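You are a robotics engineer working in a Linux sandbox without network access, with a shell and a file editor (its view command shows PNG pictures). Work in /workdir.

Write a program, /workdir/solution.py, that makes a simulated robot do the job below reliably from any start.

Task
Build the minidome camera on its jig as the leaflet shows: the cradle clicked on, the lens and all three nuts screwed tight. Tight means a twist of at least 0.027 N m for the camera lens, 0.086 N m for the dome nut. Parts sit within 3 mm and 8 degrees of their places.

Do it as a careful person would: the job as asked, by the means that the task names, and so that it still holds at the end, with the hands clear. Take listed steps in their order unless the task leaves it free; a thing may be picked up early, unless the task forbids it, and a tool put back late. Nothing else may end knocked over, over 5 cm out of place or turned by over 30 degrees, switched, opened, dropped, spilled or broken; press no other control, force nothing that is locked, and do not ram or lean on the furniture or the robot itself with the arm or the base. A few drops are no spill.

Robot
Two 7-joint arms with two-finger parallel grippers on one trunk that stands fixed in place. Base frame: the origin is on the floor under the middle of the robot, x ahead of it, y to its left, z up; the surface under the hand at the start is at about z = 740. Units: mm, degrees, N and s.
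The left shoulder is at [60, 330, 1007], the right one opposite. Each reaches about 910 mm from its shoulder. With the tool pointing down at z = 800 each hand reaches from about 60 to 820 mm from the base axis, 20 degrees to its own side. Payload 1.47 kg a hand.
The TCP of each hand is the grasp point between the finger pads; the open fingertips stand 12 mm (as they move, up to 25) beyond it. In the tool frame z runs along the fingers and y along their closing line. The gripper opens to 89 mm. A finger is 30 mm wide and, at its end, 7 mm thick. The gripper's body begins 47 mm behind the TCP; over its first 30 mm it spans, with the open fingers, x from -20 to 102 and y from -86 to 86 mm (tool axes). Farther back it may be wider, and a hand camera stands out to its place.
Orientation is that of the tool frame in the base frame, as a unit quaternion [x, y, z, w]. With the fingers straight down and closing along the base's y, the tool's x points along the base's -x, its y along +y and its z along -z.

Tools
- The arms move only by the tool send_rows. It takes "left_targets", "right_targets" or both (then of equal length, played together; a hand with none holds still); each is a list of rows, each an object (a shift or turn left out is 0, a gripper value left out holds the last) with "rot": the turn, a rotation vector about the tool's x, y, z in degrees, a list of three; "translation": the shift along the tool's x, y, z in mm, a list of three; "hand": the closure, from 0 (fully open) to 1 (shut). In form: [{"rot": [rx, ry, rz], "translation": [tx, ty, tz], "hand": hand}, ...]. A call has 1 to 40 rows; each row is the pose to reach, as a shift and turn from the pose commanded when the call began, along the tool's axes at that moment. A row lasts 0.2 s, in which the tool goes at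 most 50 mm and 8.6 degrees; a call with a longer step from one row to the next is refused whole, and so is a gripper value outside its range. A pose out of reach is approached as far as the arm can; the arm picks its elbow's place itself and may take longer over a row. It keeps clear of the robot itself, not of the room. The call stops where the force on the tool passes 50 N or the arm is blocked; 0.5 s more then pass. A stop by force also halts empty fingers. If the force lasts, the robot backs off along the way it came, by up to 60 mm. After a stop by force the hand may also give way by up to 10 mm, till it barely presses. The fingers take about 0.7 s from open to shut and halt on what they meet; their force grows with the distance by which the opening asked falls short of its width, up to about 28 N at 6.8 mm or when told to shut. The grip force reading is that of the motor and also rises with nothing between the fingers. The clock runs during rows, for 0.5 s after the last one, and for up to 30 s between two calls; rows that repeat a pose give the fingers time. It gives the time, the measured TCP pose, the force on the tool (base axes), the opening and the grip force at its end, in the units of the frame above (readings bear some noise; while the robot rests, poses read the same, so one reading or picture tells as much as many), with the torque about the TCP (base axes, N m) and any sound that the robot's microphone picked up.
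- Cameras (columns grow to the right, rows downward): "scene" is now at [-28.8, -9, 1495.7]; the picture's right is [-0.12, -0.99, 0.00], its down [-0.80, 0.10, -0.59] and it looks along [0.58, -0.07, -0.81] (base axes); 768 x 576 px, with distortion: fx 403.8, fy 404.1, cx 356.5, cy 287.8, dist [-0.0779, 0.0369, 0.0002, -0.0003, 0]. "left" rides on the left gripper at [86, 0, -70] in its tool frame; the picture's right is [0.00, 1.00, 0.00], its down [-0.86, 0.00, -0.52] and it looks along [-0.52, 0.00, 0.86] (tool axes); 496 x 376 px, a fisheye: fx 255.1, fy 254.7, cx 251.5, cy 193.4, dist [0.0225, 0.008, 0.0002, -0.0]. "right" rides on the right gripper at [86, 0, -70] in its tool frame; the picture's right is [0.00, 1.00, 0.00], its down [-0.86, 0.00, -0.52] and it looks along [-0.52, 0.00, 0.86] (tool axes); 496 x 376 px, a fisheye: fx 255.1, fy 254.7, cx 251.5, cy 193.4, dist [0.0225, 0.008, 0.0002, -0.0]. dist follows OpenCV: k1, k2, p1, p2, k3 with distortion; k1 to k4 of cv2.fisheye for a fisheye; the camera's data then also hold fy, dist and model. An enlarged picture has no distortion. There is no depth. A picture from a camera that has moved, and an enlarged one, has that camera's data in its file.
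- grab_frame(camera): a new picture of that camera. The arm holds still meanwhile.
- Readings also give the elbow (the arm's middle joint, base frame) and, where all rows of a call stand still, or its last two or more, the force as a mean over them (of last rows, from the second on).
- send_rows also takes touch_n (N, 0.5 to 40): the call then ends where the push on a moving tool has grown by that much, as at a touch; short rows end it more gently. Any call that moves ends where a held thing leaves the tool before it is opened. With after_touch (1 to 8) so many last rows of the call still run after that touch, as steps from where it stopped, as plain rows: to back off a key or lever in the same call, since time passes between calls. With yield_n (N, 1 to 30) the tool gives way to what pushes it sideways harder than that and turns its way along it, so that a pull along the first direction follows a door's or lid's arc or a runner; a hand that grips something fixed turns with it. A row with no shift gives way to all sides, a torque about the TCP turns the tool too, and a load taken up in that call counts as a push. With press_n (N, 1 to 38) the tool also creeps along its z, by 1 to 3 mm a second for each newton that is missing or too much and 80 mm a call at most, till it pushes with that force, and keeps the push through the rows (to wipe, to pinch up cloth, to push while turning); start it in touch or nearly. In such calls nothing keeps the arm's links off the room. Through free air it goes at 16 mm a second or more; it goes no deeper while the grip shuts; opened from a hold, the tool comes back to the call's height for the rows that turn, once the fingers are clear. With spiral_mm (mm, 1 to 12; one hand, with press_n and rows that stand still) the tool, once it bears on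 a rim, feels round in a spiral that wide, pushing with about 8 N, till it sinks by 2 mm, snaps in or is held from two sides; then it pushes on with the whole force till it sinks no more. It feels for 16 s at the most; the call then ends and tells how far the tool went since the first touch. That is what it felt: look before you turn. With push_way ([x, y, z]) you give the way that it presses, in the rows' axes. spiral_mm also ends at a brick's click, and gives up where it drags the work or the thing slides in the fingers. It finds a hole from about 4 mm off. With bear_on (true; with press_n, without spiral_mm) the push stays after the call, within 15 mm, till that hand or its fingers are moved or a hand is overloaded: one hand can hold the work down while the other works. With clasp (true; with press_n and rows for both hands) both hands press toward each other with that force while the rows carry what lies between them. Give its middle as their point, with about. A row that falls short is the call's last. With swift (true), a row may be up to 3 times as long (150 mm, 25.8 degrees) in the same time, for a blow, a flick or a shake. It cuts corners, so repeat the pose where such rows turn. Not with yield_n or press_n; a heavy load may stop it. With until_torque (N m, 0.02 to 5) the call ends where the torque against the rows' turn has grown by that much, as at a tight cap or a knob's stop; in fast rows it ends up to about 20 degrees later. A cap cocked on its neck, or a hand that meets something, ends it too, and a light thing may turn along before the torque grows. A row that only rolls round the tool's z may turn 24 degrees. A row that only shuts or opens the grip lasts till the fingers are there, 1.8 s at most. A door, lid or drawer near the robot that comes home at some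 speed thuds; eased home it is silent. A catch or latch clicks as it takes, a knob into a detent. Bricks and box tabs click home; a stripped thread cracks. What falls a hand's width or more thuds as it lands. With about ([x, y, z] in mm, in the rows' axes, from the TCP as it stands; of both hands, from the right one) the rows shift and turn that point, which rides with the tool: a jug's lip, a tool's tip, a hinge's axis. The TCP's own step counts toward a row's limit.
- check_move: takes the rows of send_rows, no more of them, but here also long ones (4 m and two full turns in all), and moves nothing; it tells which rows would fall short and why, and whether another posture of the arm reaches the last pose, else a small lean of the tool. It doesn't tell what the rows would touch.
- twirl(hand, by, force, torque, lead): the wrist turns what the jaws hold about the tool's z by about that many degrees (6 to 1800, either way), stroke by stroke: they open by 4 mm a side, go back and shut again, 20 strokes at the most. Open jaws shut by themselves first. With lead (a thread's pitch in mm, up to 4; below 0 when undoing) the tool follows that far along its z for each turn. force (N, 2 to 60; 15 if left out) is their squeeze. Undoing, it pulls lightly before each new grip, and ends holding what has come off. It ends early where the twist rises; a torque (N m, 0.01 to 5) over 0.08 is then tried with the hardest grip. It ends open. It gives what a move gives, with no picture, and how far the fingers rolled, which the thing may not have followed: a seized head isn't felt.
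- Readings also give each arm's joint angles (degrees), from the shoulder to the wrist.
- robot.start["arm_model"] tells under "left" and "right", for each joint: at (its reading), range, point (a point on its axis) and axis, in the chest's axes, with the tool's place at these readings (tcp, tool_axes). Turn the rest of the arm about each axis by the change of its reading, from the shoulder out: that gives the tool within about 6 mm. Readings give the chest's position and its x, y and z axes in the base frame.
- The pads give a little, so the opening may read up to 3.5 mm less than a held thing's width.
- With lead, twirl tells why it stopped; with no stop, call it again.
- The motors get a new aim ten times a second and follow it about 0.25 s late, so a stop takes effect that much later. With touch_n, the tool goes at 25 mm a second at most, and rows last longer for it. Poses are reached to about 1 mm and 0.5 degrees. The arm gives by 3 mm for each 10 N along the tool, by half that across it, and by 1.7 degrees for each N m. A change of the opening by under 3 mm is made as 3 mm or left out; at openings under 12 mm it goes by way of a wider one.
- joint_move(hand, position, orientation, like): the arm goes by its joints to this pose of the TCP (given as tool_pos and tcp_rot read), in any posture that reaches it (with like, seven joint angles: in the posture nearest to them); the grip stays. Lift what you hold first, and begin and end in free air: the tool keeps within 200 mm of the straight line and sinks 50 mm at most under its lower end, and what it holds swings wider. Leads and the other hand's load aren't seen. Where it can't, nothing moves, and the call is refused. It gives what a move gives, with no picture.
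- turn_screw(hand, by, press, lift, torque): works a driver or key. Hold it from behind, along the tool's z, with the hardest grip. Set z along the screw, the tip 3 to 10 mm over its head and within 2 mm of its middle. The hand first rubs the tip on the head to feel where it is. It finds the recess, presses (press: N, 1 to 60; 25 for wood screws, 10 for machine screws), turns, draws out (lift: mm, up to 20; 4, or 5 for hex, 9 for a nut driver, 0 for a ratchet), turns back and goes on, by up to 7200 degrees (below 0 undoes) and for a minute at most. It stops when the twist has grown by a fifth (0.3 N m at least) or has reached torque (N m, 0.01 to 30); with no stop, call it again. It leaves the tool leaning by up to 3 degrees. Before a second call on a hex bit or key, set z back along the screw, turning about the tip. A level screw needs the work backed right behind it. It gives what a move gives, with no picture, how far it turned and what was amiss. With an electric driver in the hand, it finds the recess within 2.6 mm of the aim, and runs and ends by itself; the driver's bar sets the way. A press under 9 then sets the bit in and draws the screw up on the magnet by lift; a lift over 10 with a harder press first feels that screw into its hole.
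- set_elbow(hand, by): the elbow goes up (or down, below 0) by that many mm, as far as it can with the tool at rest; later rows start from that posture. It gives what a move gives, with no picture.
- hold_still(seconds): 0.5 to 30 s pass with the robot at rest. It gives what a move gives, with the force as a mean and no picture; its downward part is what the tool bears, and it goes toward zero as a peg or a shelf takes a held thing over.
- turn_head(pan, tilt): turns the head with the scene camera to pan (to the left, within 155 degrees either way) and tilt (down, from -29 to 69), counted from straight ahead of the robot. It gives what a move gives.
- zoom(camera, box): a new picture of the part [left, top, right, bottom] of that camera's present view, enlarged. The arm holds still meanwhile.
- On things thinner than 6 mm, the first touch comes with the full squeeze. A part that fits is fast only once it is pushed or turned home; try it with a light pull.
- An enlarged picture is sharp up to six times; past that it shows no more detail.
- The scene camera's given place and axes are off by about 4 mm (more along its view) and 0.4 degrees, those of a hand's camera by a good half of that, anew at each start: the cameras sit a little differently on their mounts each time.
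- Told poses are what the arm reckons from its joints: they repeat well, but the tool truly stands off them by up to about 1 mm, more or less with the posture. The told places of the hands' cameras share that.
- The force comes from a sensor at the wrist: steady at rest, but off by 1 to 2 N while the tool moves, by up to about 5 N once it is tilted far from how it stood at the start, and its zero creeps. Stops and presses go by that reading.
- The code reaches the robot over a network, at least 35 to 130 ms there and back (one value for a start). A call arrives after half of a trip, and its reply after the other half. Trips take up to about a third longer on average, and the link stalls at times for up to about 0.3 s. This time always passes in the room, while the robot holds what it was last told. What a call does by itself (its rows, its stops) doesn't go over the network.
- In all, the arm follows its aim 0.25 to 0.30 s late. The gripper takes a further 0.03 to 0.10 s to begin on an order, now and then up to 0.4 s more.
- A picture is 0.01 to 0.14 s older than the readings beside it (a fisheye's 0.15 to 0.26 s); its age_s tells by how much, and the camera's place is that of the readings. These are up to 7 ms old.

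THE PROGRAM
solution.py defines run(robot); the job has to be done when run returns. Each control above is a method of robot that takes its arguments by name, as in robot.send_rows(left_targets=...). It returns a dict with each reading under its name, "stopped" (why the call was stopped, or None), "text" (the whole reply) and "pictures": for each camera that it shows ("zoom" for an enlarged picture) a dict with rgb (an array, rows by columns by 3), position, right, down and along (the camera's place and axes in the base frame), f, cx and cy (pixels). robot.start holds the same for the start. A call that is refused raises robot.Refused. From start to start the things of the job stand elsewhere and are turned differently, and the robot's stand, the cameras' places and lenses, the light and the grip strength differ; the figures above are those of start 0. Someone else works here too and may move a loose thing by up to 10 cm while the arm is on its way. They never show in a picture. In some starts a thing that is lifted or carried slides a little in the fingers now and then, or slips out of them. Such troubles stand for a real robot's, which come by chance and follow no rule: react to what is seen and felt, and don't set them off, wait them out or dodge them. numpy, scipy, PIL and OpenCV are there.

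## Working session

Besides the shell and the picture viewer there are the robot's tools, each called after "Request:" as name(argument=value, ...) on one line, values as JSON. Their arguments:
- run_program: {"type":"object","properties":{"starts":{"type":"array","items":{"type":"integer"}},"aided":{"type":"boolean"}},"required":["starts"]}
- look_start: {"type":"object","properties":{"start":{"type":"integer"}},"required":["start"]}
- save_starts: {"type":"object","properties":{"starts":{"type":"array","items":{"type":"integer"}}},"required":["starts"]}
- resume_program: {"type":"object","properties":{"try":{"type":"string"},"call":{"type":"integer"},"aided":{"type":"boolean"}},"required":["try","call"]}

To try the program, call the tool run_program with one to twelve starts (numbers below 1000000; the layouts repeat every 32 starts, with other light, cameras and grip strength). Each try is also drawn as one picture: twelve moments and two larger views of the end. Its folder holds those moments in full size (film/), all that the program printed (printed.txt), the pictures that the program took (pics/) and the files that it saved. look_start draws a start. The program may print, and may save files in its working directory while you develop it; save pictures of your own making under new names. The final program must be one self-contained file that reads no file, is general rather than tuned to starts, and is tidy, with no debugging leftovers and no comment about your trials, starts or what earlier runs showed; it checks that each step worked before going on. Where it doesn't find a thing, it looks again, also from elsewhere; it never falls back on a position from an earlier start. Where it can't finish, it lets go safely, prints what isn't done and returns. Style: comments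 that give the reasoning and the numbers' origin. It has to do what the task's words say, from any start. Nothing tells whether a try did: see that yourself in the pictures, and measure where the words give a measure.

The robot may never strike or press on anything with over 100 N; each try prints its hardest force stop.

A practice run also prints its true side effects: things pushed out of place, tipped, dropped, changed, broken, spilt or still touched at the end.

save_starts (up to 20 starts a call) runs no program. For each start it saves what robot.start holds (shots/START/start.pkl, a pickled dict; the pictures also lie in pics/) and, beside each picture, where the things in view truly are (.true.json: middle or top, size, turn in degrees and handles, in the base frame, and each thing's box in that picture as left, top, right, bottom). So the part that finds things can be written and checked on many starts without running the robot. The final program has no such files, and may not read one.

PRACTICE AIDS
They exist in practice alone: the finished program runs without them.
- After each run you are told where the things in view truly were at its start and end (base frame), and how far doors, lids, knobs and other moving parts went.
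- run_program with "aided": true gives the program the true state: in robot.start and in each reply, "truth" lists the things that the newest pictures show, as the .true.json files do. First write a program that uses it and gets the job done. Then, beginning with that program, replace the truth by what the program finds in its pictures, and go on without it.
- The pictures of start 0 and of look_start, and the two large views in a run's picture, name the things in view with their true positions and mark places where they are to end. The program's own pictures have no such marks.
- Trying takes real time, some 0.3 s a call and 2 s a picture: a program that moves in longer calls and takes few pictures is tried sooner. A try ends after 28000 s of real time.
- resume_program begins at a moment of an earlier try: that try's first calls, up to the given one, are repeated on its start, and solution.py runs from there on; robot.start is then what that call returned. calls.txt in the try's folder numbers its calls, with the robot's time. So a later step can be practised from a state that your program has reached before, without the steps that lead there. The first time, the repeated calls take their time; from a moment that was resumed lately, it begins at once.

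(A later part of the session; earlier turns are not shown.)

```bash
cd /workdir; grep -n -E "^==|see |plan|Trouble|DROP|stock" runs/043_start41/log.txt | cut -c1-260 | awk '/DROP camera lens/{f=1} f' | head -44
```

```text
341:   DROP camera lens at [650.49 -69.4  813.  ] 9 11
343:Trouble: dropped on purpose
348:   stock cover(722,-195) ir(610,-359) nut(617,-275) nut(771,-74) nut(587,-197) hood(801,-295) MISSING wall -482
351:      see 376 lens loose ok ASKEW 74.3 [663.11 -37.11 772.99] moved [ 12.42  32.28 -40.51   0.08] | L 0.45 z-7.5 F 0.51 z-10.3 l3.3 S 0.52 z-62.8 l6.8 S 0.00 z-72.5 l10.7 S 0.12 z-51.7 l79.1 S 0.42 z-50.7 l176.8 S 0.53 z-10.9 l10.8 S 0.52 z-14.0 l28.1 S 0.
352:   plan right tilt 82 0.1s yaw 179 -> 135 goal [493.98 -73.98 746.64] [27. 39. -1. 76. -4. 58. 30.] 
355:      see 379 lens loose MISSING ASKEW 74.3 [663.11 -37.11 772.99] moved [0. 0. 0. 0.] | L 0.27 z-0.2 F 0.25 z+1.0 l1.0 S 0.03 z-22.4 l77.6 S 0.03 z-19.5 l61.0 S 0.35 z-2.8 l143.8 S 0.02 z-3.7 l97.3 S 0.13 z+1.1 l77.4 S 0.17 z+28.3 l57.2 S 0.20 z+30.0 l142
356:Trouble: the camera lens is not where it was
360:   stock cover(722,-195) ir(610,-359) nut(617,-275) nut(771,-74) nut(587,-197) hood(800,-295) MISSING wall -482
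363:      see 394 lens loose MISSING ASKEW 74.3 [663.11 -37.11 772.99] moved [0. 0. 0. 0.] | L 0.48 z-0.3 F 0.41 z-0.9 l3.4 S 0.00 z-33.0 l74.3 S 0.00 z-32.0 l63.5 S 0.00 z-26.3 l1.5 S 0.00 z-15.3 l105.7 S 0.16 z+22.9 l82.1 S 0.29 z+19.9 l61.3 S 0.41 z+32.4 l6
366:      see 397 lens loose ok ASKEW 4.6 [650.14 -49.01 803.86] moved [-0.55 20.38 -9.64 -0.  ] | L 0.54 z-3.5 F 0.54 z-9.6 l4.5 S 0.45 z-71.1 l5.3 S 0.00 z-72.5 l10.7 S 0.56 z-67.9 l75.5 S 0.00 z-55.8 l179.9 S 0.43 z-19.6 l3.7 S 0.01 z-30.4 l6.8 S 0.56 z+6.2
367:   plan right tilt 0 0.1s yaw -64 -> -64 goal [500. -80. 740.] [ 23.  44.   1.  58.   4.  80. -93.] 
370:      see 400 lens loose MISSING ASKEW 4.6 [650.14 -49.01 803.86] moved [0. 0. 0. 0.] | L 0.37 z-4.9 F 0.34 z-5.8 l0.9 S 0.00 z-63.9 l4.6 S 0.00 z-62.9 l7.6 S 0.00 z-57.2 l71.3 S 0.00 z-46.2 l175.4 S 0.06 z-23.0 l9.2 S 0.08 z-9.1 l15.5 S 0.24 z+1.8 l88.3 S
371:Trouble: the camera lens is not where it was
375:   stock cover(722,-195) ir(610,-359) nut(617,-275) nut(771,-74) nut(587,-197) hood(800,-295) MISSING wall -482
378:      see 415 lens loose MISSING ASKEW 4.6 [650.14 -49.01 803.86] moved [0. 0. 0. 0.] | L 0.36 z-3.3 F 0.50 z-13.0 l7.2 S 0.35 z-64.3 l5.1 S 0.00 z-62.9 l7.6 S 0.06 z-57.5 l92.0 S 0.46 z-44.9 l171.9 S 0.45 z-44.0 l6.5 S 0.28 z-6.0 l41.1 S 0.33 z-30.5 l96.2
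381:      see 418 lens loose MISSING ASKEW 74.3 [663.11 -37.11 772.99] moved [0. 0. 0. 0.] | L 0.22 z+5.1 F 0.24 z+7.6 l6.3 S 0.04 z-23.0 l68.4 S 0.00 z-32.0 l63.5 S 0.01 z-14.8 l84.9 S 0.00 z-15.3 l105.7 S 0.23 z+24.7 l73.4 S 0.00 z-12.0 l63.5 S 0.17 z-11.2 l
384:      see 421 lens loose MISSING ASKEW 0.1 [650.69 -69.39 813.5 ] moved [0. 0. 0. 0.] | L 0.42 z+3.8 F 0.43 z+5.3 l3.4 S 0.48 z-64.6 l12.3 S 0.53 z-67.5 l11.6 S 0.13 z-52.2 l100.3 S 0.47 z-44.0 l177.5 S 0.51 z-50.3 l7.0 S 0.50 z-52.5 l14.7 S 0.49 z-23.8 l7
400:Trouble: the camera lens is nowhere to be seen
404:   stock cover(722,-195) ir(610,-359) nut(617,-275) nut(771,-74) nut(587,-197) hood(800,-295) MISSING wall -482
407:      see 457 lens loose MISSING ASKEW 4.6 [650.14 -49.01 803.86] moved [0. 0. 0. 0.] | L 0.46 z+0.3 F 0.48 z+1.0 l1.1 S 0.54 z-49.4 l17.7 S 0.00 z-62.9 l7.6 S 0.50 z-27.5 l72.8 S 0.19 z-51.2 l177.4 S 0.23 z-13.8 l7.2 S 0.55 z-3.5 l23.3 S 0.30 z-10.7 l94.3
410:      see 460 lens loose ok ASKEW 78.4 [662.79 -36.66 773.28] moved [-0.33  0.45  0.29  0.89] | L 0.48 z-1.4 F 0.61 z+0.3 l4.3 S 0.00 z-33.0 l74.3 S 0.00 z-32.0 l63.5 S 0.21 z-9.8 l2.9 S 0.00 z-15.3 l105.7 S 0.40 z+19.9 l72.6 S 0.49 z+26.0 l58.5 S 0.27 z+2
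411:   plan right tilt 86 0.1s yaw 180 -> 135 goal [493.87 -73.87 747.05] [27. 39. -1. 76. -4. 58. 29.] 
414:      see 463 lens loose MISSING ASKEW 78.4 [662.79 -36.66 773.28] moved [0. 0. 0. 0.] | L 0.33 z-4.3 F 0.33 z-0.8 l1.1 S 0.02 z-19.4 l76.7 S 0.06 z-15.6 l61.1 S 0.27 z-2.1 l147.5 S 0.02 z+0.3 l98.1 S 0.11 z-8.0 l81.7 S 0.17 z+32.7 l62.1 S 0.30 z+31.3 l146
415:Trouble: the camera lens is not where it was
419:   stock cover(722,-195) ir(610,-359) nut(617,-275) nut(587,-197) nut(771,-74) hood(800,-295) MISSING wall -482
422:      see 478 lens loose MISSING ASKEW 78.4 [662.79 -36.66 773.28] moved [0. 0. 0. 0.] | L 0.00 z+0.0 F 0.37 z+9.9 l5.4 S 0.00 z-33.3 l78.4 S 0.00 z-32.3 l67.6 S 0.00 z-26.6 l3.5 S 0.00 z-15.6 l101.6 S 0.23 z+20.4 l78.6 S 0.22 z+18.9 l65.8 S 0.40 z+32.5 l7
425:      see 481 lens loose ok ASKEW 72.0 [654.16 -61.05 811.85] moved [  4.02 -12.04   7.99   4.82] | L 0.55 z-0.7 F 0.53 z-0.3 l3.9 S 0.28 z-64.4 l4.6 S 0.00 z-62.9 l7.6 S 0.49 z-59.9 l73.1 S 0.00 z-46.2 l175.4 S 0.26 z-13.0 l3.4 S 0.43 z-7.4 l12.9 S 0.65 z
426:   plan left tilt 57 0.1s yaw -90 -> -135 goal [493.72 -86.28 740.18] [ 25.  41.   2.  66.  13.  66. 111.] 
430:      see 485 lens loose MISSING ASKEW 72.0 [654.16 -61.05 811.85] moved [0. 0. 0. 0.] | L 0.22 z-2.5 F 0.24 z-1.7 l1.0 S 0.05 z-57.9 l74.3 S 0.05 z-58.1 l63.8 S 0.00 z-52.3 l11.4 S 0.02 z-39.6 l108.6 S 0.11 z-49.8 l62.4 S 0.51 z-18.4 l71.9 S 0.33 z-11.2 l
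431:Trouble: the camera lens is not where it was
435:   stock cover(722,-195) ir(610,-359) nut(617,-275) nut(771,-74) nut(587,-197) hood(800,-295) MISSING wall -482
438:      see 500 lens loose MISSING ASKEW 72.0 [654.16 -61.05 811.85] moved [0. 0. 0. 0.] | L 0.41 z+4.4 F 0.42 z+5.1 l4.5 S 0.52 z-71.9 l79.6 S 0.52 z-54.1 l60.1 S 0.04 z-49.4 l150.4 S 0.41 z-51.9 l112.4 S 0.54 z-53.4 l80.8 S 0.15 z-16.2 l77.6 S 0.41 z-5.6 l
441:      see 503 lens loose MISSING ASKEW 78.4 [662.79 -36.66 773.28] moved [0. 0. 0. 0.] | L 0.00 z+0.0 F 0.35 z-5.9 l4.8 S 0.04 z-22.3 l76.1 S 0.00 z-32.3 l67.6 S 0.07 z-12.6 l86.6 S 0.00 z-15.6 l101.6 S 0.03 z+9.6 l78.0 S 0.01 z+13.2 l68.5 S 0.43 z+17.6 l1
444:      see 506 lens loose ok ASKEW 2.7 [658.05 -34.23 808.7 ] moved [ 7.91 14.78  4.84 -0.17] | L 0.53 z+3.7 F 0.54 z+4.8 l3.5 S 0.03 z-63.3 l7.6 S 0.41 z-54.3 l23.4 S 0.08 z-57.7 l94.2 S 0.42 z-38.8 l168.0 S 0.49 z-35.9 l12.1 S 0.33 z-2.7 l41.8 S 0.38 z-27
445:   plan right tilt 0 0.1s yaw -109 -> -109 goal [500. -80. 740.] [ 25.  41.   0.  62.   2.  75. -46.] 
448:      see 509 lens loose MISSING ASKEW 2.7 [658.05 -34.23 808.7 ] moved [0. 0. 0. 0.] | L 0.41 z+4.4 F 0.36 z+3.6 l2.2 S 0.00 z-68.7 l2.7 S 0.03 z-52.6 l18.6 S 0.00 z-62.0 l74.8 S 0.00 z-51.0 l177.3 S 0.12 z-15.8 l1.7 S 0.11 z-26.3 l12.4 S 0.18 z+9.2 l86.3
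449:Trouble: the camera lens is not where it was
453:   stock cover(722,-195) ir(610,-359) nut(617,-275) nut(771,-74) nut(587,-197) hood(801,-295) MISSING wall -482
456:      see 524 lens loose ok ASKEW 4.8 [659.51 -30.71 811.94] moved [1.46 3.53 3.24 0.03] | L 0.57 z+1.6 F 0.57 z+3.2 l2.1 S 0.00 z-68.7 l2.7 S 0.00 z-67.7 l10.9 S 0.27 z-49.6 l71.0 S 0.00 z-51.0 l177.3 S 0.40 z-8.1 l10.5 S 0.04 z-20.0 l45.8 S 0.35 z-11.3 l
457:   plan right tilt 0 0.1s yaw -154 -> -154 goal [500. -80. 740.] [24. 42.  1. 61.  4. 76. -3.] 
460:      see 527 lens loose MISSING ASKEW 4.8 [659.51 -30.71 811.94] moved [0. 0. 0. 0.] | L 0.38 z+0.7 F 0.43 z-0.8 l2.8 S 0.07 z-55.8 l10.5 S 0.11 z-53.0 l29.0 S 0.00 z-65.3 l74.1 S 0.06 z-37.9 l178.1 S 0.14 z-54.4 l5.5 S 0.18 z-44.9 l26.3 S 0.17 z-24.9 l75
461:Trouble: the camera lens is not where it was
465:   stock cover(722,-195) ir(610,-359) nut(617,-275) nut(771,-74) nut(587,-197) hood(801,-295) MISSING wall -482
468:      see 542 lens loose ok ASKEW 94.1 [656.04 -40.2  809.69] moved [-3.47 -9.49 -2.25  1.88] | L 0.58 z-0.1 F 0.59 z-0.3 l0.3 S 0.00 z-71.9 l4.8 S 0.00 z-71.0 l10.9 S 0.18 z-47.6 l82.0 S 0.00 z-54.2 l175.2 S 0.32 z-18.9 l9.1 S 0.05 z-23.4 l11.9 S 0.69 z-2
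```

```bash
cd /workdir && grep -n -E "^==|see |plan|Trouble|DROP|stock" runs/043_start43/log.txt | cut -c1-260 | awk '/DROP infrared/{f=1} f' | head -30;  grep -n -E "^==|see |plan|Trouble|DROP|stock" runs/043_start32/log.txt | cut -c1-260 | awk '/DROP dome nut at \[702/{f=1} f' | head -50
```

```text
418:   DROP infrared ring at [646.15 -40.84 829.  ] 8 9
420:Trouble: dropped on purpose
425:   stock cover(750,-223) nut(445,-6) nut(523,-216) nut(592,-166) hood(570,-303) MISSING wall -483
428:      see 374 ir loose MISSING ASKEW 0.1 [645.93 -40.35 828.9 ] moved [0. 0. 0. 0.] | L 0.35 z-3.7 F 0.33 z-1.9 l3.7 S 0.04 z-74.8 l10.0 S 0.25 z-65.7 l19.2 S 0.50 z-68.9 l91.8 S 0.06 z-69.7 l175.6 S 0.31 z-11.3 l8.8 S 0.44 z-48.1 l31.5 S 0.43 z-49.4 l87.6
431:      see 377 ir loose MISSING [ 891.23 -387.33  740.  ] moved [0. 0. 0. 0.] | L 0.20 z-1.1 F 0.22 z-1.1 l7.1 S 0.24 z-2.6 l1.4 S 0.24 z+4.9 l23.6 S 0.50 z+24.8 l72.7 S 0.25 z+6.2 l178.1 | 16.7s
439:      see 387 ir loose MISSING [ 907.74 -428.61  740.  ] moved [0. 0. 0. 0.] | L 0.17 z+1.9 F 0.17 z+0.8 l1.7 S 0.17 z+0.0 l5.8 S 0.28 z+21.1 l17.5 S 0.42 z+29.4 l89.6 S 0.20 z+4.5 l179.0 | 16.5s
450:      see 401 ir loose MISSING [ 888.6  -428.23  740.  ] moved [0. 0. 0. 0.] | L 0.23 z+0.9 F 0.21 z+4.0 l3.1 S 0.22 z+1.9 l3.9 S 0.25 z+4.2 l19.9 S 0.29 z+29.2 l90.0 S 0.21 z+11.7 l176.6 | 16.8s
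454:Trouble: the infrared ring is nowhere to be seen
458:   stock cover(750,-223) nut(445,-6) nut(523,-216) nut(592,-166) hood(570,-304) MISSING wall -483
461:      see 420 ir loose ok ASKEW 78.1 [654.52 -23.92 783.21] moved [  8.59  16.43 -45.69   0.55] | L 0.34 z-1.6 F 0.34 z-1.9 l1.1 S 0.12 z-67.8 l6.1 S 0.08 z-72.5 l21.7 S 0.30 z-56.1 l78.0 S 0.09 z-69.9 l176.3 S 0.36 z-16.2 l10.2 S 0.28 z-47.9 l20.5 S 0.65 
462:   plan left tilt 63 0.1s yaw -89 -> -135 goal [486.02 -93.98 742.81] [ 22.  39.   2.  76.  14.  60. 109.] 
466:      see 424 ir loose MISSING ASKEW 78.1 [654.52 -23.92 783.21] moved [0. 0. 0. 0.] | L 0.20 z-3.8 F 0.20 z-5.0 l3.3 S 0.10 z-31.7 l84.0 S 0.16 z-22.5 l102.8 S 0.32 z-8.1 l162.7 S 0.08 z-21.5 l85.1 S 0.24 z+9.5 l82.1 S 0.25 z+20.0 l54.7 S 0.39 z+53.8 l87.
467:Trouble: the infrared ring is not where it was
471:   stock cover(750,-223) nut(445,-6) nut(523,-216) nut(592,-166) hood(570,-304) MISSING wall -483
474:      see 439 ir loose MISSING ASKEW 78.1 [654.52 -23.92 783.21] moved [0. 0. 0. 0.] | L 0.39 z+4.1 F 0.38 z+4.8 l2.6 S 0.05 z-28.6 l89.7 S 0.15 z-25.2 l94.3 S 0.25 z-13.7 l139.8 S 0.05 z-24.7 l103.7 S 0.28 z+15.6 l78.2 S 0.32 z+15.8 l88.1 S 0.42 z+51.3 l1
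477:      see 442 ir loose MISSING ASKEW 0.1 [645.93 -40.35 828.9 ] moved [0. 0. 0. 0.] | L 0.34 z-2.0 F 0.35 z+0.4 l3.3 S 0.08 z-69.7 l12.9 S 0.04 z-72.6 l7.7 S 0.40 z-65.8 l93.0 S 0.04 z-69.3 l178.1 S 0.35 z-21.3 l1.7 S 0.32 z-32.4 l9.2 S 0.47 z-36.8 l91.8 S
480:      see 445 ir loose MISSING [ 892.68 -389.42  740.  ] moved [0. 0. 0. 0.] | L 0.22 z+3.7 F 0.23 z+1.3 l1.7 S 0.22 z+0.5 l2.4 S 0.22 z+4.8 l24.3 S 0.58 z+32.1 l73.0 S 0.21 z+0.4 l177.6 | 16.6s
497:Trouble: the infrared ring is nowhere to be seen
501:   stock cover(750,-223) nut(445,-6) nut(523,-216) nut(592,-166) hood(570,-304) MISSING wall -483
504:      see 482 ir loose MISSING ASKEW 78.1 [654.52 -23.92 783.21] moved [0. 0. 0. 0.] | L 0.36 z-4.4 F 0.35 z-4.8 l0.6 S 0.03 z-43.0 l82.9 S 0.14 z-21.9 l78.3 S 0.46 z-13.0 l150.8 S 0.07 z-23.5 l102.5 S 0.29 z+31.2 l76.2 S 0.31 z-14.5 l80.5 S 0.47 z+0.4 l15
507:      see 485 ir loose MISSING ASKEW 0.1 [645.93 -40.35 828.9 ] moved [0. 0. 0. 0.] | L 0.32 z-4.8 F 0.30 z-5.0 l0.5 S 0.11 z-71.1 l16.3 S 0.07 z-68.4 l19.1 S 0.46 z-61.8 l84.6 S 0.07 z-71.3 l178.4 S 0.35 z-22.3 l2.5 S 0.43 z-49.2 l30.2 S 0.49 z-42.3 l92.8
510:      see 488 ir loose MISSING [ 891.4  -387.31  740.  ] moved [0. 0. 0. 0.] | L 0.20 z+1.1 F 0.19 z+1.3 l1.1 S 0.24 z-6.5 l3.3 S 0.26 z+17.2 l19.1 S 0.56 z+32.4 l72.8 S 0.24 z+2.0 l178.3 | 16.8s
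518:      see 498 ir loose MISSING [ 907.68 -428.22  740.  ] moved [0. 0. 0. 0.] | L 0.16 z+1.4 F 0.17 z+0.8 l2.9 S 0.18 z+12.6 l4.0 S 0.31 z+14.6 l18.7 S 0.39 z+30.8 l90.0 S 0.21 z+7.0 l177.6 | 16.8s
529:      see 512 ir loose MISSING [ 887.77 -428.81  740.  ] moved [0. 0. 0. 0.] | L 0.17 z+1.2 F 0.17 z+0.9 l0.9 S 0.21 z+3.3 l3.3 S 0.26 z+5.7 l21.6 S 0.28 z+26.4 l90.1 S 0.20 z+7.1 l175.3 | 17.5s
533:Trouble: the infrared ring is nowhere to be seen
537:   stock cover(750,-223) nut(445,-6) nut(523,-216) nut(592,-166) hood(570,-304) MISSING wall -483
540:      see 531 ir loose ok ASKEW 78.7 [656.68 -26.29 788.49] moved [ 2.16 -2.36  5.27  2.88] | L 0.57 z+4.2 F 0.55 z+5.3 l4.7 S 0.05 z-32.8 l75.1 S 0.11 z-22.7 l85.1 S 0.49 z-3.1 l86.4 S 0.11 z-24.2 l101.7 S 0.30 z+10.3 l77.9 S 0.31 z+13.2 l65.4 S 0.61 z-2.
541:   plan left tilt 64 0.1s yaw -84 -> -135 goal [486.01 -93.99 743.03] [ 23.  37.   2.  77.  14.  58. 114.] 
631:   DROP dome nut at [702.58 -38.15 813.25] 9 10
633:Trouble: dropped on purpose
638:   stock nut(667,-343) nut(704,-314) MISSING wall -481
641:      see 587 nut loose ok ASKEW 6.3 [701.89 -38.   778.7 ] moved [ -0.84   0.07 -34.7    0.01] | L 0.41 z-11.3 F 0.62 z-34.7 l6.0 S 0.00 z-73.4 l0.2 S 0.00 z-72.4 l9.9 S 0.00 z-66.3 l74.8 S 0.00 z-59.4 l179.8 S 0.00 z-53.4 l0.2 S 0.00 z-52.4 l9.9 S 0.00 z
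642:   plan right tilt 8 0.1s yaw -165 -> -165 goal [500. -60. 740.] [25. 57. -0. 41. -1. 81. 10.] 
645:      see 590 nut loose MISSING ASKEW 6.3 [701.89 -38.   778.7 ] moved [0. 0. 0. 0.] | L 0.39 z-1.3 F 0.68 z-5.9 l4.6 S 0.00 z-38.7 l6.3 S 0.00 z-37.7 l5.0 S 0.00 z-31.6 l69.2 S 0.00 z-24.7 l173.7 S 0.00 z-12.2 l4.2 S 0.00 z-7.2 l9.9 S 0.03 z+21.0 l84.7 S 
646:Trouble: the dome nut is not where it was
650:   stock nut(667,-343) nut(704,-314) MISSING wall -481
653:      see 605 nut loose ok ASKEW 6.3 [692.72 -34.18 778.7 ] moved [-9.17  3.81  0.    0.  ] | L 0.59 z-3.6 F 0.58 z-6.1 l5.0 S 0.00 z-38.7 l6.3 S 0.00 z-37.7 l5.0 S 0.00 z-31.6 l69.2 S 0.00 z-24.7 l173.7 S 0.19 z+45.1 l10.2 S 0.34 z+47.7 l21.8 S 0.48 z+50.
654:   plan right tilt 8 0.1s yaw -180 -> 120 goal [ 640. -220.  740.] [27. 55. -1. 44. -3. 80. 27.] 
657:      see 608 nut loose MISSING ASKEW 6.3 [692.72 -34.18 778.7 ] moved [0. 0. 0. 0.] | L 0.35 z-2.5 F 0.37 z+7.3 l4.4 S 0.00 z-38.7 l6.3 S 0.00 z-37.7 l5.0 S 0.00 z-31.6 l69.2 S 0.00 z-24.7 l173.7 S 0.01 z+3.0 l5.8 S 0.02 z-4.8 l4.1 S 0.00 z+0.6 l82.7 S 0.
658:Trouble: the dome nut is not where it was
662:   stock nut(667,-343) nut(704,-314) MISSING wall -481
665:      see 623 nut loose MISSING ASKEW 6.3 [692.72 -34.18 778.7 ] moved [0. 0. 0. 0.] | L 0.37 z-7.3 F 0.36 z-10.2 l6.6 S 0.00 z-38.7 l6.3 S 0.00 z-37.7 l5.0 S 0.00 z-31.6 l69.2 S 0.00 z-24.7 l173.7 S 0.04 z+45.1 l6.8 S 0.03 z+35.6 l9.2 S 0.05 z+45.9 l96.4 
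668:      see 626 nut loose ok ASKEW 1.7 [701.   -45.93 775.89] moved [-0.89 -7.94 -2.82  0.17] | L 0.54 z+0.1 F 0.59 z-2.8 l5.8 S 0.00 z-38.7 l6.3 S 0.00 z-37.7 l5.0 S 0.00 z-31.6 l69.2 S 0.00 z-24.7 l173.7 S 0.00 z-18.7 l6.3 S 0.00 z-17.7 l5.0 S 0.00 z-11.6 
669:   plan right tilt 8 0.1s yaw -165 -> -165 goal [ 640. -220.  740.] [26. 42. -1. 68. -3. 62. 11.] 
672:      see 629 nut loose MISSING ASKEW 1.7 [701.   -45.93 775.89] moved [0. 0. 0. 0.] | L 0.38 z+4.2 F 0.42 z+6.6 l1.8 S 0.00 z-35.9 l1.7 S 0.00 z-34.8 l10.3 S 0.00 z-28.7 l75.0 S 0.00 z-21.9 l178.3 S 0.00 z-15.9 l1.7 S 0.01 z+53.5 l22.8 S 0.00 z+52.0 l87.1
673:Trouble: the dome nut is not where it was
677:   stock nut(667,-343) nut(704,-314) MISSING wall -481
680:      see 644 nut loose ok ASKEW 2.7 [707.2  -36.5  773.71] moved [ 6.2   9.44 -2.18 -0.08] | L 0.71 z-3.1 F 0.76 z-2.2 l2.8 S 0.00 z-35.9 l1.7 S 0.00 z-34.8 l10.3 S 0.00 z-28.7 l75.0 S 0.00 z-21.9 l178.3 S 0.01 z-5.1 l19.5 S 0.03 z-2.7 l19.7 S 0.02 z+25.2
681:   plan right tilt 8 0.1s yaw -180 -> -180 goal [ 640. -220.  740.] [26. 50. -1. 54. -3. 71. 26.] 
684:      see 647 nut loose MISSING ASKEW 2.7 [707.2  -36.5  773.71] moved [0. 0. 0. 0.] | L 0.62 z-0.1 F 0.61 z-0.3 l0.7 S 0.00 z-33.7 l2.7 S 0.00 z-32.7 l7.6 S 0.00 z-26.6 l72.4 S 0.00 z-19.7 l177.3 S 0.00 z+40.2 l5.4 S 0.04 z+46.8 l29.5 S 0.03 z+59.3 l65.4 
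685:Trouble: the dome nut is not where it was
689:   stock nut(667,-343) nut(704,-314) nut(795,-119)  wall -481
690:   plan right tilt 0 0.1s yaw -180 -> -180 goal [702.58 -38.15 773.9 ] [ 10.  32. -14.  90.   8.  59.  -6.] 
693:      see 662 nut loose ok [ 666.08 -343.3   740.  ] moved [-0.61 -0.65  0.    0.  ] | L 0.90 z+1.0 F 0.89 z+0.9 l0.5 | 0.2s
695:      see 664 nut loose ok [ 665.88 -343.41  740.  ] moved [-0.2  -0.11  0.    0.  ] | L 0.88 z+0.4 F 0.89 z+0.4 l0.1 | 0.1s
700:      see 669 nut held ok [702.6  -37.55 797.4 ] moved [ 0.15 -0.14  0.    0.  ] | L 0.83 z+0.4 F 0.83 z+0.7 l0.3 | 0.1s
709:      see 676 nut set ok [701.86 -37.51 778.4 ] moved [-0.81  0.35  0.    0.  ] | L 0.84 z+0.7 F 0.84 z+0.7 l0.2 | 0.2s
711:== screw nut False after call 677 t 1097 real 1499
712:== mount nut after call 677 t 1097 real 1499
713:   plan right tilt 0 0.1s yaw -180 -> -60 goal [621.53   8.67 773.9 ] [ 11.  40. -14.  77.  10.  64.  -4.] 
716:      see 680 nut loose ok ASKEW 179.5 [ 707.01 -316.46  754.07] moved [ 2.95 -2.   14.07 -0.  ] | L 0.76 z-2.7 F 0.76 z-2.9 l0.5 S 0.65 z-2.9 l0.5 S 0.65 z-2.8 l0.4 S 0.44 z+7.5 l87.1 S 0.76 z+15.3 l179.5 | 3.3s
717:   plan right tilt 165 0.5s yaw -56 -> 135 goal [ 650.64 -270.64  752.64] [  10.   32.   -3.   93.  -16.   50. -106.] 
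720:      see 683 nut loose ok ASKEW 179.2 [ 707.91 -317.59  754.11] moved [ 0.89 -1.13  0.04  0.  ] | L 0.67 z+0.6 F 0.77 z+1.4 l1.2 | 0.2s
722:      see 685 nut loose ok ASKEW 179.2 [ 708.57 -317.67  754.11] moved [ 0.66 -0.08  0.    0.  ] | L 0.82 z+0.9 F 0.82 z+0.9 l0.2 | 0.1s
738:      see 700 nut loose MISSING ASKEW 2.7 [707.2  -36.5  773.71] moved [0. 0. 0. 0.] | L 1.00 z+6.7 F 1.00 z+6.6 l1.5 S 0.05 z-33.9 l2.5 S 0.00 z-32.7 l7.6 S 0.09 z-25.1 l90.9 S 0.03 z-8.5 l169.7 S 0.31 z+15.8 l6.9 S 0.13 z+6.7 l3.5 S 0.30 z+32.6 l93.2 S 0
741:      see 703 nut loose MISSING ASKEW 1.7 [701.   -45.93 775.89] moved [0. 0. 0. 0.] | L 0.93 z+4.5 F 0.94 z+4.4 l2.1 S 0.00 z-35.9 l1.7 S 0.00 z-34.8 l10.3 S 0.00 z-28.7 l75.0 S 0.06 z-21.5 l173.0 S 0.46 z+16.5 l8.6 S 0.46 z+2.3 l3.3 S 0.31 z+6.0 l73.7 S 
744:      see 706 nut loose MISSING ASKEW 6.3 [692.72 -34.18 778.7 ] moved [0. 0. 0. 0.] | L 0.88 z-3.5 F 0.92 z+1.6 l5.7 S 0.00 z-38.7 l6.3 S 0.03 z-18.5 l5.7 S 0.01 z-18.5 l52.0 S 0.04 z-11.5 l161.0 S 0.29 z-1.7 l4.0 S 0.29 z-5.0 l17.8 S 0.52 z+1.0 l51.4 S 0
745:   plan right tilt 16 0.2s yaw -165 -> -60 goal [621.53   8.67 773.9 ] [16. 49. -0. 67. -0. 49.  1.] 
748:      see 709 nut loose ok ASKEW 89.1 [ 797.86 -111.11  748.39] moved [2.53 7.86 8.39 0.  ] | L 0.45 z-4.6 F 0.41 z-5.5 l1.7 S 0.39 z+1.1 l2.2 S 0.44 z+1.7 l31.7 S 0.80 z+10.9 l89.1 | 2.8s
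751:      see 712 nut loose MISSING ASKEW 2.7 [707.2  -36.5  773.71] moved [0. 0. 0. 0.] | L 0.98 z+6.7 F 1.00 z+6.7 l1.5 S 0.05 z-34.8 l6.7 S 0.00 z-32.7 l7.6 S 0.04 z-14.3 l87.0 S 0.03 z-8.6 l168.8 S 0.17 z+0.0 l4.3 S 0.13 z+6.9 l4.7 S 0.35 z+36.8 l87.7 S 0.
754:      see 715 nut loose MISSING ASKEW 1.7 [701.   -45.93 775.89] moved [0. 0. 0. 0.] | L 0.89 z+3.8 F 0.94 z+3.9 l2.2 S 0.03 z-36.3 l0.1 S 0.00 z-34.8 l10.3 S 0.00 z-28.7 l75.0 S 0.05 z-21.5 l174.7 S 0.27 z-0.9 l4.9 S 0.38 z+27.7 l25.5 S 0.42 z+3.8 l61.8 S
757:      see 718 nut loose MISSING ASKEW 6.3 [692.72 -34.18 778.7 ] moved [0. 0. 0. 0.] | L 0.88 z-3.9 F 0.93 z+1.1 l5.7 S 0.00 z-38.7 l6.3 S 0.02 z-18.6 l6.1 S 0.01 z-18.8 l52.1 S 0.02 z-10.4 l160.9 S 0.34 z-3.5 l3.9 S 0.34 z-4.4 l2.7 S 0.52 z+0.6 l51.5 S 0.
758:   plan right tilt 89 0.4s yaw -2 -> 45 goal [435.05  64.95 748.44] [  11.   51.   11.   63.  -18.   53. -152.] 
761:      see 721 nut loose ok ASKEW 90.5 [ 798.55 -111.39  748.61] moved [ 0.69 -0.28  0.22 -0.55] | L 0.70 z+2.6 F 0.83 z+0.6 l1.5 | 0.1s
763:      see 723 nut loose ok ASKEW 90.1 [ 799.11 -111.09  748.52] moved [ 0.56  0.3  -0.09 -0.14] | L 0.84 z+0.5 F 0.85 z+0.6 l0.4 | 0.2s
```

```bash
cd /workdir; wc -l src/*; cat src/75_bench.py
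```

```text
    86 src/10_geom.py
   141 src/20_solid.py
   136 src/30_parts.py
   207 src/40_view.py
   137 src/45_survey.py
   124 src/50_arm.py
   143 src/60_drive.py
   239 src/70_plan.py
   272 src/75_bench.py
    65 src/78_strokes.py
   510 src/80_job.py
  2060 total
# ---------------------------------------------------------------- what is known of the bench

FREE = [3, 3, 3, 5, 5, 5]       # spread for fitting a thing that may lie askew
# Shares of a shape's edges that agree with a picture: about 0.8 where the part is, 0.5 for a black part between
# the black fingers, and under 0.3 where there is no such part.
# Tried every way up, a shape can reach 0.55 on other things.
PLAIN, CLEAR, SURE, PRESENT, FAINT = 0.72, 0.62, 0.52, 0.36, 0.25


def lying(kind, place, yaws, leans, heights):
    """Poses of a part with its middle over a place and its lowest point at each height, leaning every way."""
    poses = []
    for yaw, lean in itertools.product(yaws, leans):
        for heading in range(0, 360, 360 if lean in (0, 180) else 45 if lean < 45 else 15):
            pose = turn(z=heading) @ turn(y=lean) @ upright((0, 0, -kind.height / 2), yaw - heading * (lean < 45))
            lowest = carry(pose, kind.points)[:, 2].min()
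            poses += [shift(*place[:2], height - lowest) @ pose for height in heights]
    return poses


def credit(view, kind, pose, blockers):
    """How far to believe a fit, up to 1. A few edges agree anywhere, so a pose that is much hidden counts for less.

    So does one that would stick in other things. A lens or nut that stands on its head looks like an upright one
    sunk in the bench by 4 mm, twice what the camera may misjudge.
    """
    seen, whole = (len(Trace(view, kind.solids, pose, hiding).points) for hiding in (blockers, ()))
    points = carry(pose, outline(kind.solids))
    sunk = TABLE - 2 - points[:, 2].min() if kind.thread else 0.0
    return np.clip([1.5 * seen / max(whole, 1), 1.1 - 2 * inside_any(blockers, points).mean(), 1 - sunk / 6], 0, 1).prod()


def hunt(view, kind, solids, poses, distance, blockers, stencil):
    """Locates a part in any attitude. Returns its pose and the share of its edges that agree, times its credit.

    The stencil of its colour, if there is one, leads the search and picks among the fits. As faces seen at a slant
    mirror the wood, a fit may well be off the stencil with a quarter of its edges.
    """
    starts = search(stencil or view, solids, poses, distance, keep=6)
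    if starts:      # off its place a shape is seen at another angle, so it is laid out anew where it seems to be
        aside = carry(starts[0], kind.points).mean(axis=0) - carry(poses[0], kind.points).mean(axis=0)
        starts += search(view, solids, [shift(*aside[:2]) @ pose for pose in poses], min(distance, 6), keep=6)
    fits = [(poses[0], 0.0, 0.0)]
    for pose, support in (fit(view, solids, start, FREE, blockers) for start in starts):
        pixels = Trace(view, solids, pose, blockers).pixels
        coloured = np.mean(stencil.sample(pixels[None]) > 1) if stencil and len(pixels) else 1.0
        fits.append((pose, support * credit(view, kind, pose, blockers), coloured))
    pose, share, coloured = max(fits, key=lambda found: found[1] * found[2] ** 2)
    return pose, share * min(coloured / 0.75, 1)


class Thing:
    """One part, and what is believed of it."""

    def __init__(self, kind, pose, sure=True, level=True):
        self.kind, self.pose = kind, pose
        self.sure = sure        # it has been made out clearly
        self.level = level      # its height and lean are known from what bears it, not from a picture
        self.bias = 0.0         # how much too high the hand's camera sees it
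        self.held = None        # its pose in the tool frame, while it is in a hand
        self.haven = None       # where it can be put down if it does not go in
        self.free_turn = kind.thread.free if kind.thread else 0

    def solids(self):
        return moved(self.kind.solids, self.pose)

    def shapes(self):
        """How it may look now, in its own frame: the fingers squash the hood by some per cent."""
        if self.kind is not HOOD or self.held is None:
            return [self.kind.solids]
        return [moved(HOOD.solids, inverse(self.held) @ np.diag([1, squash, 1, 1]) @ self.held)
                for squash in np.arange(1, 0.92, -0.015)]

    def middle(self):
        return carry(self.pose, [0, 0, self.kind.height / 2])

    def tolerance(self):
        """Differences in height and lean that one picture plainly tells; the larger the part, the finer."""
        if self.kind.radius > 35:
            return (0.9, 1.0) if self.held is not None else (2.0, 1.5)
        return 2.5, 4.0

    def observe(self, view, distance, blockers, rests=()):
        """Puts the pose right from a picture, and returns whether the part is there, within distance.

        The believed height and lean are kept unless the picture plainly says otherwise. Where the shape fits poorly,
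        it is tried leaning; a loose part is tried every way up, at all the heights where it may rest.
        """
        kind, loose = self.kind, len(rests) > 0
        turns = (-6, -3, 0, 3, 6) if kind.period else None
        pose, found, support, solids = max(((*sight(view, solids, self.pose, distance, blockers, turns), solids)
                                            for solids in self.shapes()), key=lambda sighting: sighting[2])
        free, share = fit(view, solids, found, FREE, blockers)
        if loose:
            support, share = support * credit(view, kind, found, blockers), share * credit(view, kind, free, blockers)
        slight = np.degrees(np.arcsin(np.minimum(np.array([3, 7, 14]) / (2 * kind.radius), 0.5)))     # an edge lifted
        any_yaw = np.arange(0, kind.period or 1, 10)
        stencil = stencil_of(view, kind) if loose and share < PLAIN and kind in (SEAL, CRADLE, LENS, HOOD, NUT) else None
        attitudes = ((any_yaw, [0]), (None, slight), ([0], [75, 90]), (any_yaw, [180]))
        # Among many heights the likeliest two, the bench and the jig, would be lost; they get a round of their own.
        for heights, (yaws, leans) in itertools.product((rests[:2] if loose else [pose[2, 3]], rests[2:]), attitudes):
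            if share < PLAIN and len(heights) and (loose or yaws is None):
                if yaws is None:
                    yaws = [yaw_of(pose), yaw_of(free)] if kind.period and loose else [yaw_of(pose)]
                poses = lying(kind, self.middle(), yaws, leans, heights)
                other, agreeing = hunt(view, kind, solids, poses, distance + 4, blockers, stencil)
                if agreeing > max(share + 0.08, CLEAR * loose):
                    free, share = other, agreeing
        height, lean = self.tolerance()
        differs = abs(free[2, 3] - self.bias - pose[2, 3]) > height or lean_of(inverse(pose) @ free) > lean
        askew = share > support - 0.03 and (differs or not self.level)
        if (share if askew else support) < (SURE if loose else PRESENT):
            return False
        if not askew:
            self.pose = pose
            self.bias = np.clip(found[2, 3] - pose[2, 3], -2, 2) if loose else self.bias
            return True
        # A part that seems to hover over the bench or the jig, or to be sunk in, in truth lies on it.
        short = TABLE + np.array([0, JIG_HEIGHT]) - carry(free, kind.points)[:, 2].min()
        rise = min(short, key=abs) if loose and np.abs(short).min() < 4 else -self.bias
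        spin = yaw_of(inverse(self.pose) @ free)
        self.pose = slid(view, free, carry(free, [0, 0, kind.height / 2]), rise) @ turn(z=kind.showing(spin) - spin)
        self.level = loose and abs(short[0]) < 4 and lean_of(free) < lean
        if self.level:
            self.pose = upright([*self.pose[:2, 3], TABLE], yaw_of(self.pose))
        return True


class Bench:
    """The jig, the side wall, the fixtures, and the parts: loose ones and those built in."""

    def __init__(self, wall):
        self.jig, self.wall, self.fixtures = None, wall, []
        self.loose, self.built = [], []
        self.leads = []         # where parts were when something went wrong
        self.barred = []        # poses on the way to which the fingers met something
        self.survey = self.known = self.tall = None
        self.settled = None     # map cells where, at the first look, there was something other than wood or a part

    def take_stock(self, views):
        """Finds the parts that are still to be built in, in pictures from the head.

        Kinds whose patches look alike are told apart by their edges, the most telling shapes first. What fits
        clearly is dealt out first; a part that lies askew fits poorly and gets what is left.
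        """
        self.survey = survey = Survey(views)
        self.wall, self.known = survey.wall(self.jig), survey.cover(JIG, self.jig)
        self.tall = wider_than(survey.clutter(self.known), 120, 8)
        self.loose, wanted = [], list(ORDER[len(self.built):])
        taken = self.taken(survey, strict=self.settled is not None)
        sightings = {kind: survey.sightings(kind, taken, self.jig) for kind in PATCHES if kind in wanted}
        for needed in (SURE, FAINT):
            for kind, seen in sightings.items():
                for pose, support in seen:
                    if kind in wanted and support > needed and not taken[cell(pose[:2, 3])]:
                        suspect = any(lead.kind is kind and norm(gap(lead.pose, pose)[:2]) < 15 for lead in self.leads)
                        self.loose.append(Thing(kind, pose, sure=support > SURE and not suspect))
                        wanted.remove(kind)
                        taken |= survey.cover(kind.bulk, pose)
        if self.settled is None:
            self.settled = ndimage.distance_transform_edt(~survey.clutter(self.taken(survey) | self.known)) < 5
        self.map_fixtures()

    def taken(self, survey, strict=False):
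        """The cells of a survey that are accounted for or beyond the wall; if strict, the settled ones too."""
        covers = [survey.cover(thing.kind.bulk, thing.pose) for thing in self.loose + self.built if thing.sure]
        beyond = np.indices(MAP_SIZE)[1] + MAP_CORNER[1] < self.wall + 8
        return np.any([self.tall, beyond, *covers, *[self.settled] * strict], axis=0)

    def map_fixtures(self):
        """All else that is not bare wood is a fixture.

        One picture gives no heights. Cables and stands are low, cartons and devices are a hand high,
        and anything as wide as the leaflet rises to its height a little behind its foot.
        """
        for thing in self.loose + self.built:
            self.known |= self.survey.cover(thing.kind.bulk, thing.pose)
        low = self.survey.clutter(self.known)
        bulky = wider_than(low, 50, 14) & ~self.known
        behind = ndimage.distance_transform_edt(self.tall) > 45
        self.fixtures = [(height, ndimage.distance_transform_edt(~mask))
                         for height, mask in ((13, low), (90, bulky), (270, behind)) if mask.any()]

    def hints(self, kind, survey):
        """The likeliest places for a missing part: new patches of its colour, then old ones of about its shape."""
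        new = survey.sightings(kind, self.taken(survey, strict=True), self.jig)
        old = survey.sightings(kind, self.taken(survey) | ~self.settled, self.jig)
        return [Thing(kind, pose, sure=False) for pose, _ in new[:5] + [one for one in old[:2] if one[1] > FAINT]]

    def space(self, without=None, lenience=0.0):
        if self.survey is None:
            # Until the bench has been looked over, keep 14 cm above it and short of whatever stands at its back.
            return Space(self.wall, [box(2000, 3000, 0, TABLE + 140), box(400, 3000, 0, 1100, shift(1020))])
        things = [thing for thing in self.loose + self.built if thing is not without]
        solids = [solid for thing in things for solid in moved(thing.kind.bulk, thing.pose)]
        return Space(self.wall, solids + moved(JIG, self.jig), self.fixtures, lenience, self.barred)

    def free_spots(self, arm, radius, without=None):
        """Places on the bare bench that the arm reaches with ease and that have room all round."""
        spots = np.array([(x, y, TABLE + 6, 0) for x in range(380, 680, 20) for y in range(-300, 320, 20)], float)
        spots = spots[np.linalg.norm(spots[:, :2] - arm.chain.shoulder[:2], axis=1) < 640]
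        spots = spots[spots[:, 1] > self.wall + 200]
        room = self.space(without).room(spots, table=False) - radius
        chosen = []
        for k in np.argsort(-room):
            if room[k] > min(45, room.max() - 5) and all(norm(spots[k, :2] - spot) > 55 for spot in chosen):
                chosen.append(spots[k, :2])
        return chosen

    def blockers(self, place, without=None):
        """The shapes near a place that may hide what lies there."""
        near = [thing for thing in self.loose + self.built if norm(thing.pose[:2, 3] - place[:2]) < 120]
        return [solid for thing in near if thing.sure and thing is not without for solid in thing.solids()]

    def rests(self, thing):
        """The heights at which a loose part may have come to lie: on the bench, on the jig, or on the work."""
        near = norm(gap(self.jig, thing.pose)[:2]) < 110
        top = max([TABLE, *[part.pose[2, 3] + part.kind.height for part in self.built if near]])
        return np.r_[TABLE, np.arange(TABLE + JIG_HEIGHT, max(top, TABLE + JIG_HEIGHT) + 5, 8)]

    def in_the_way(self):
        """Loose parts within the base's outline (63 mm from its middle), or high enough to meet the hand near it."""
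        def crowds(thing):
            points = carry(inverse(self.jig @ NEST) @ thing.pose, thing.kind.points)
            return np.any(np.hypot(*points[:, :2].T) < np.where(points[:, 2] > 33, 90, 66))
        return [thing for thing in self.loose if crowds(thing)]

    def way_out(self, thing):
        """The direction and distance that take a small part 3 mm clear of the bare jig's pegs."""
        if not self.built and thing.kind.radius < 35:
            hull = cv2.convexHull(carry(thing.pose, thing.kind.points)[:, :2].astype(np.float32))
            pegs, ways = carry(self.jig, [(*at, 0) for at in PEGS])[:, :2], polar(1, np.arange(0, 360, 15)).T
            for distance in range(40):
                depths = [max(cv2.pointPolygonTest(hull, tuple(at - distance * way), True) for at in pegs)
                          for way in ways]
                if min(depths) < -7:
                    return ways[np.argmin(depths)], distance
        return np.zeros(2), 0

    def under(self, kind):
        return next(thing for thing in self.built if thing.kind is SITS_ON[kind])

    def seat_of(self, kind):
        """The pose that a part of this kind has when it is home."""
        if kind is BASE:
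            return self.jig @ NEST
        under = self.under(kind)
        yaw = yaw_of((under if under.kind.period else self.built[0]).pose)
        seat = upright([*under.pose[:2, 3], self.jig[2, 3] + kind.seat], yaw)
        if kind is NUT:
            return seat @ radial(STUD_CIRCLE, THIRDS[sum(thing.kind is NUT for thing in self.built)])
        return seat

    def is_home(self, thing):
        """Whether this is the part that is due, and in its place within the 3 mm and 8 degrees that the job allows."""
        kind = thing.kind
        if kind is not ORDER[len(self.built)]:
            return False
        off = inverse(self.seat_of(kind)) @ thing.pose
        height, lean = thing.tolerance()
        return (norm(off[:2, 3]) < 3 and abs(off[2, 3] - kind.proud) < height and lean_of(off) < lean
                and abs(kind.showing(yaw_of(off))) < 8)

    def build_in(self, thing):
        kind, seat = thing.kind, self.seat_of(thing.kind)
        turned = kind.showing(yaw_of(thing.pose) - yaw_of(seat))
        thing.pose = upright([*thing.pose[:2, 3], seat[2, 3] + kind.proud], yaw_of(seat) + turned)
        thing.level = True
        self.loose.remove(thing)
        self.built.append(thing)
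```

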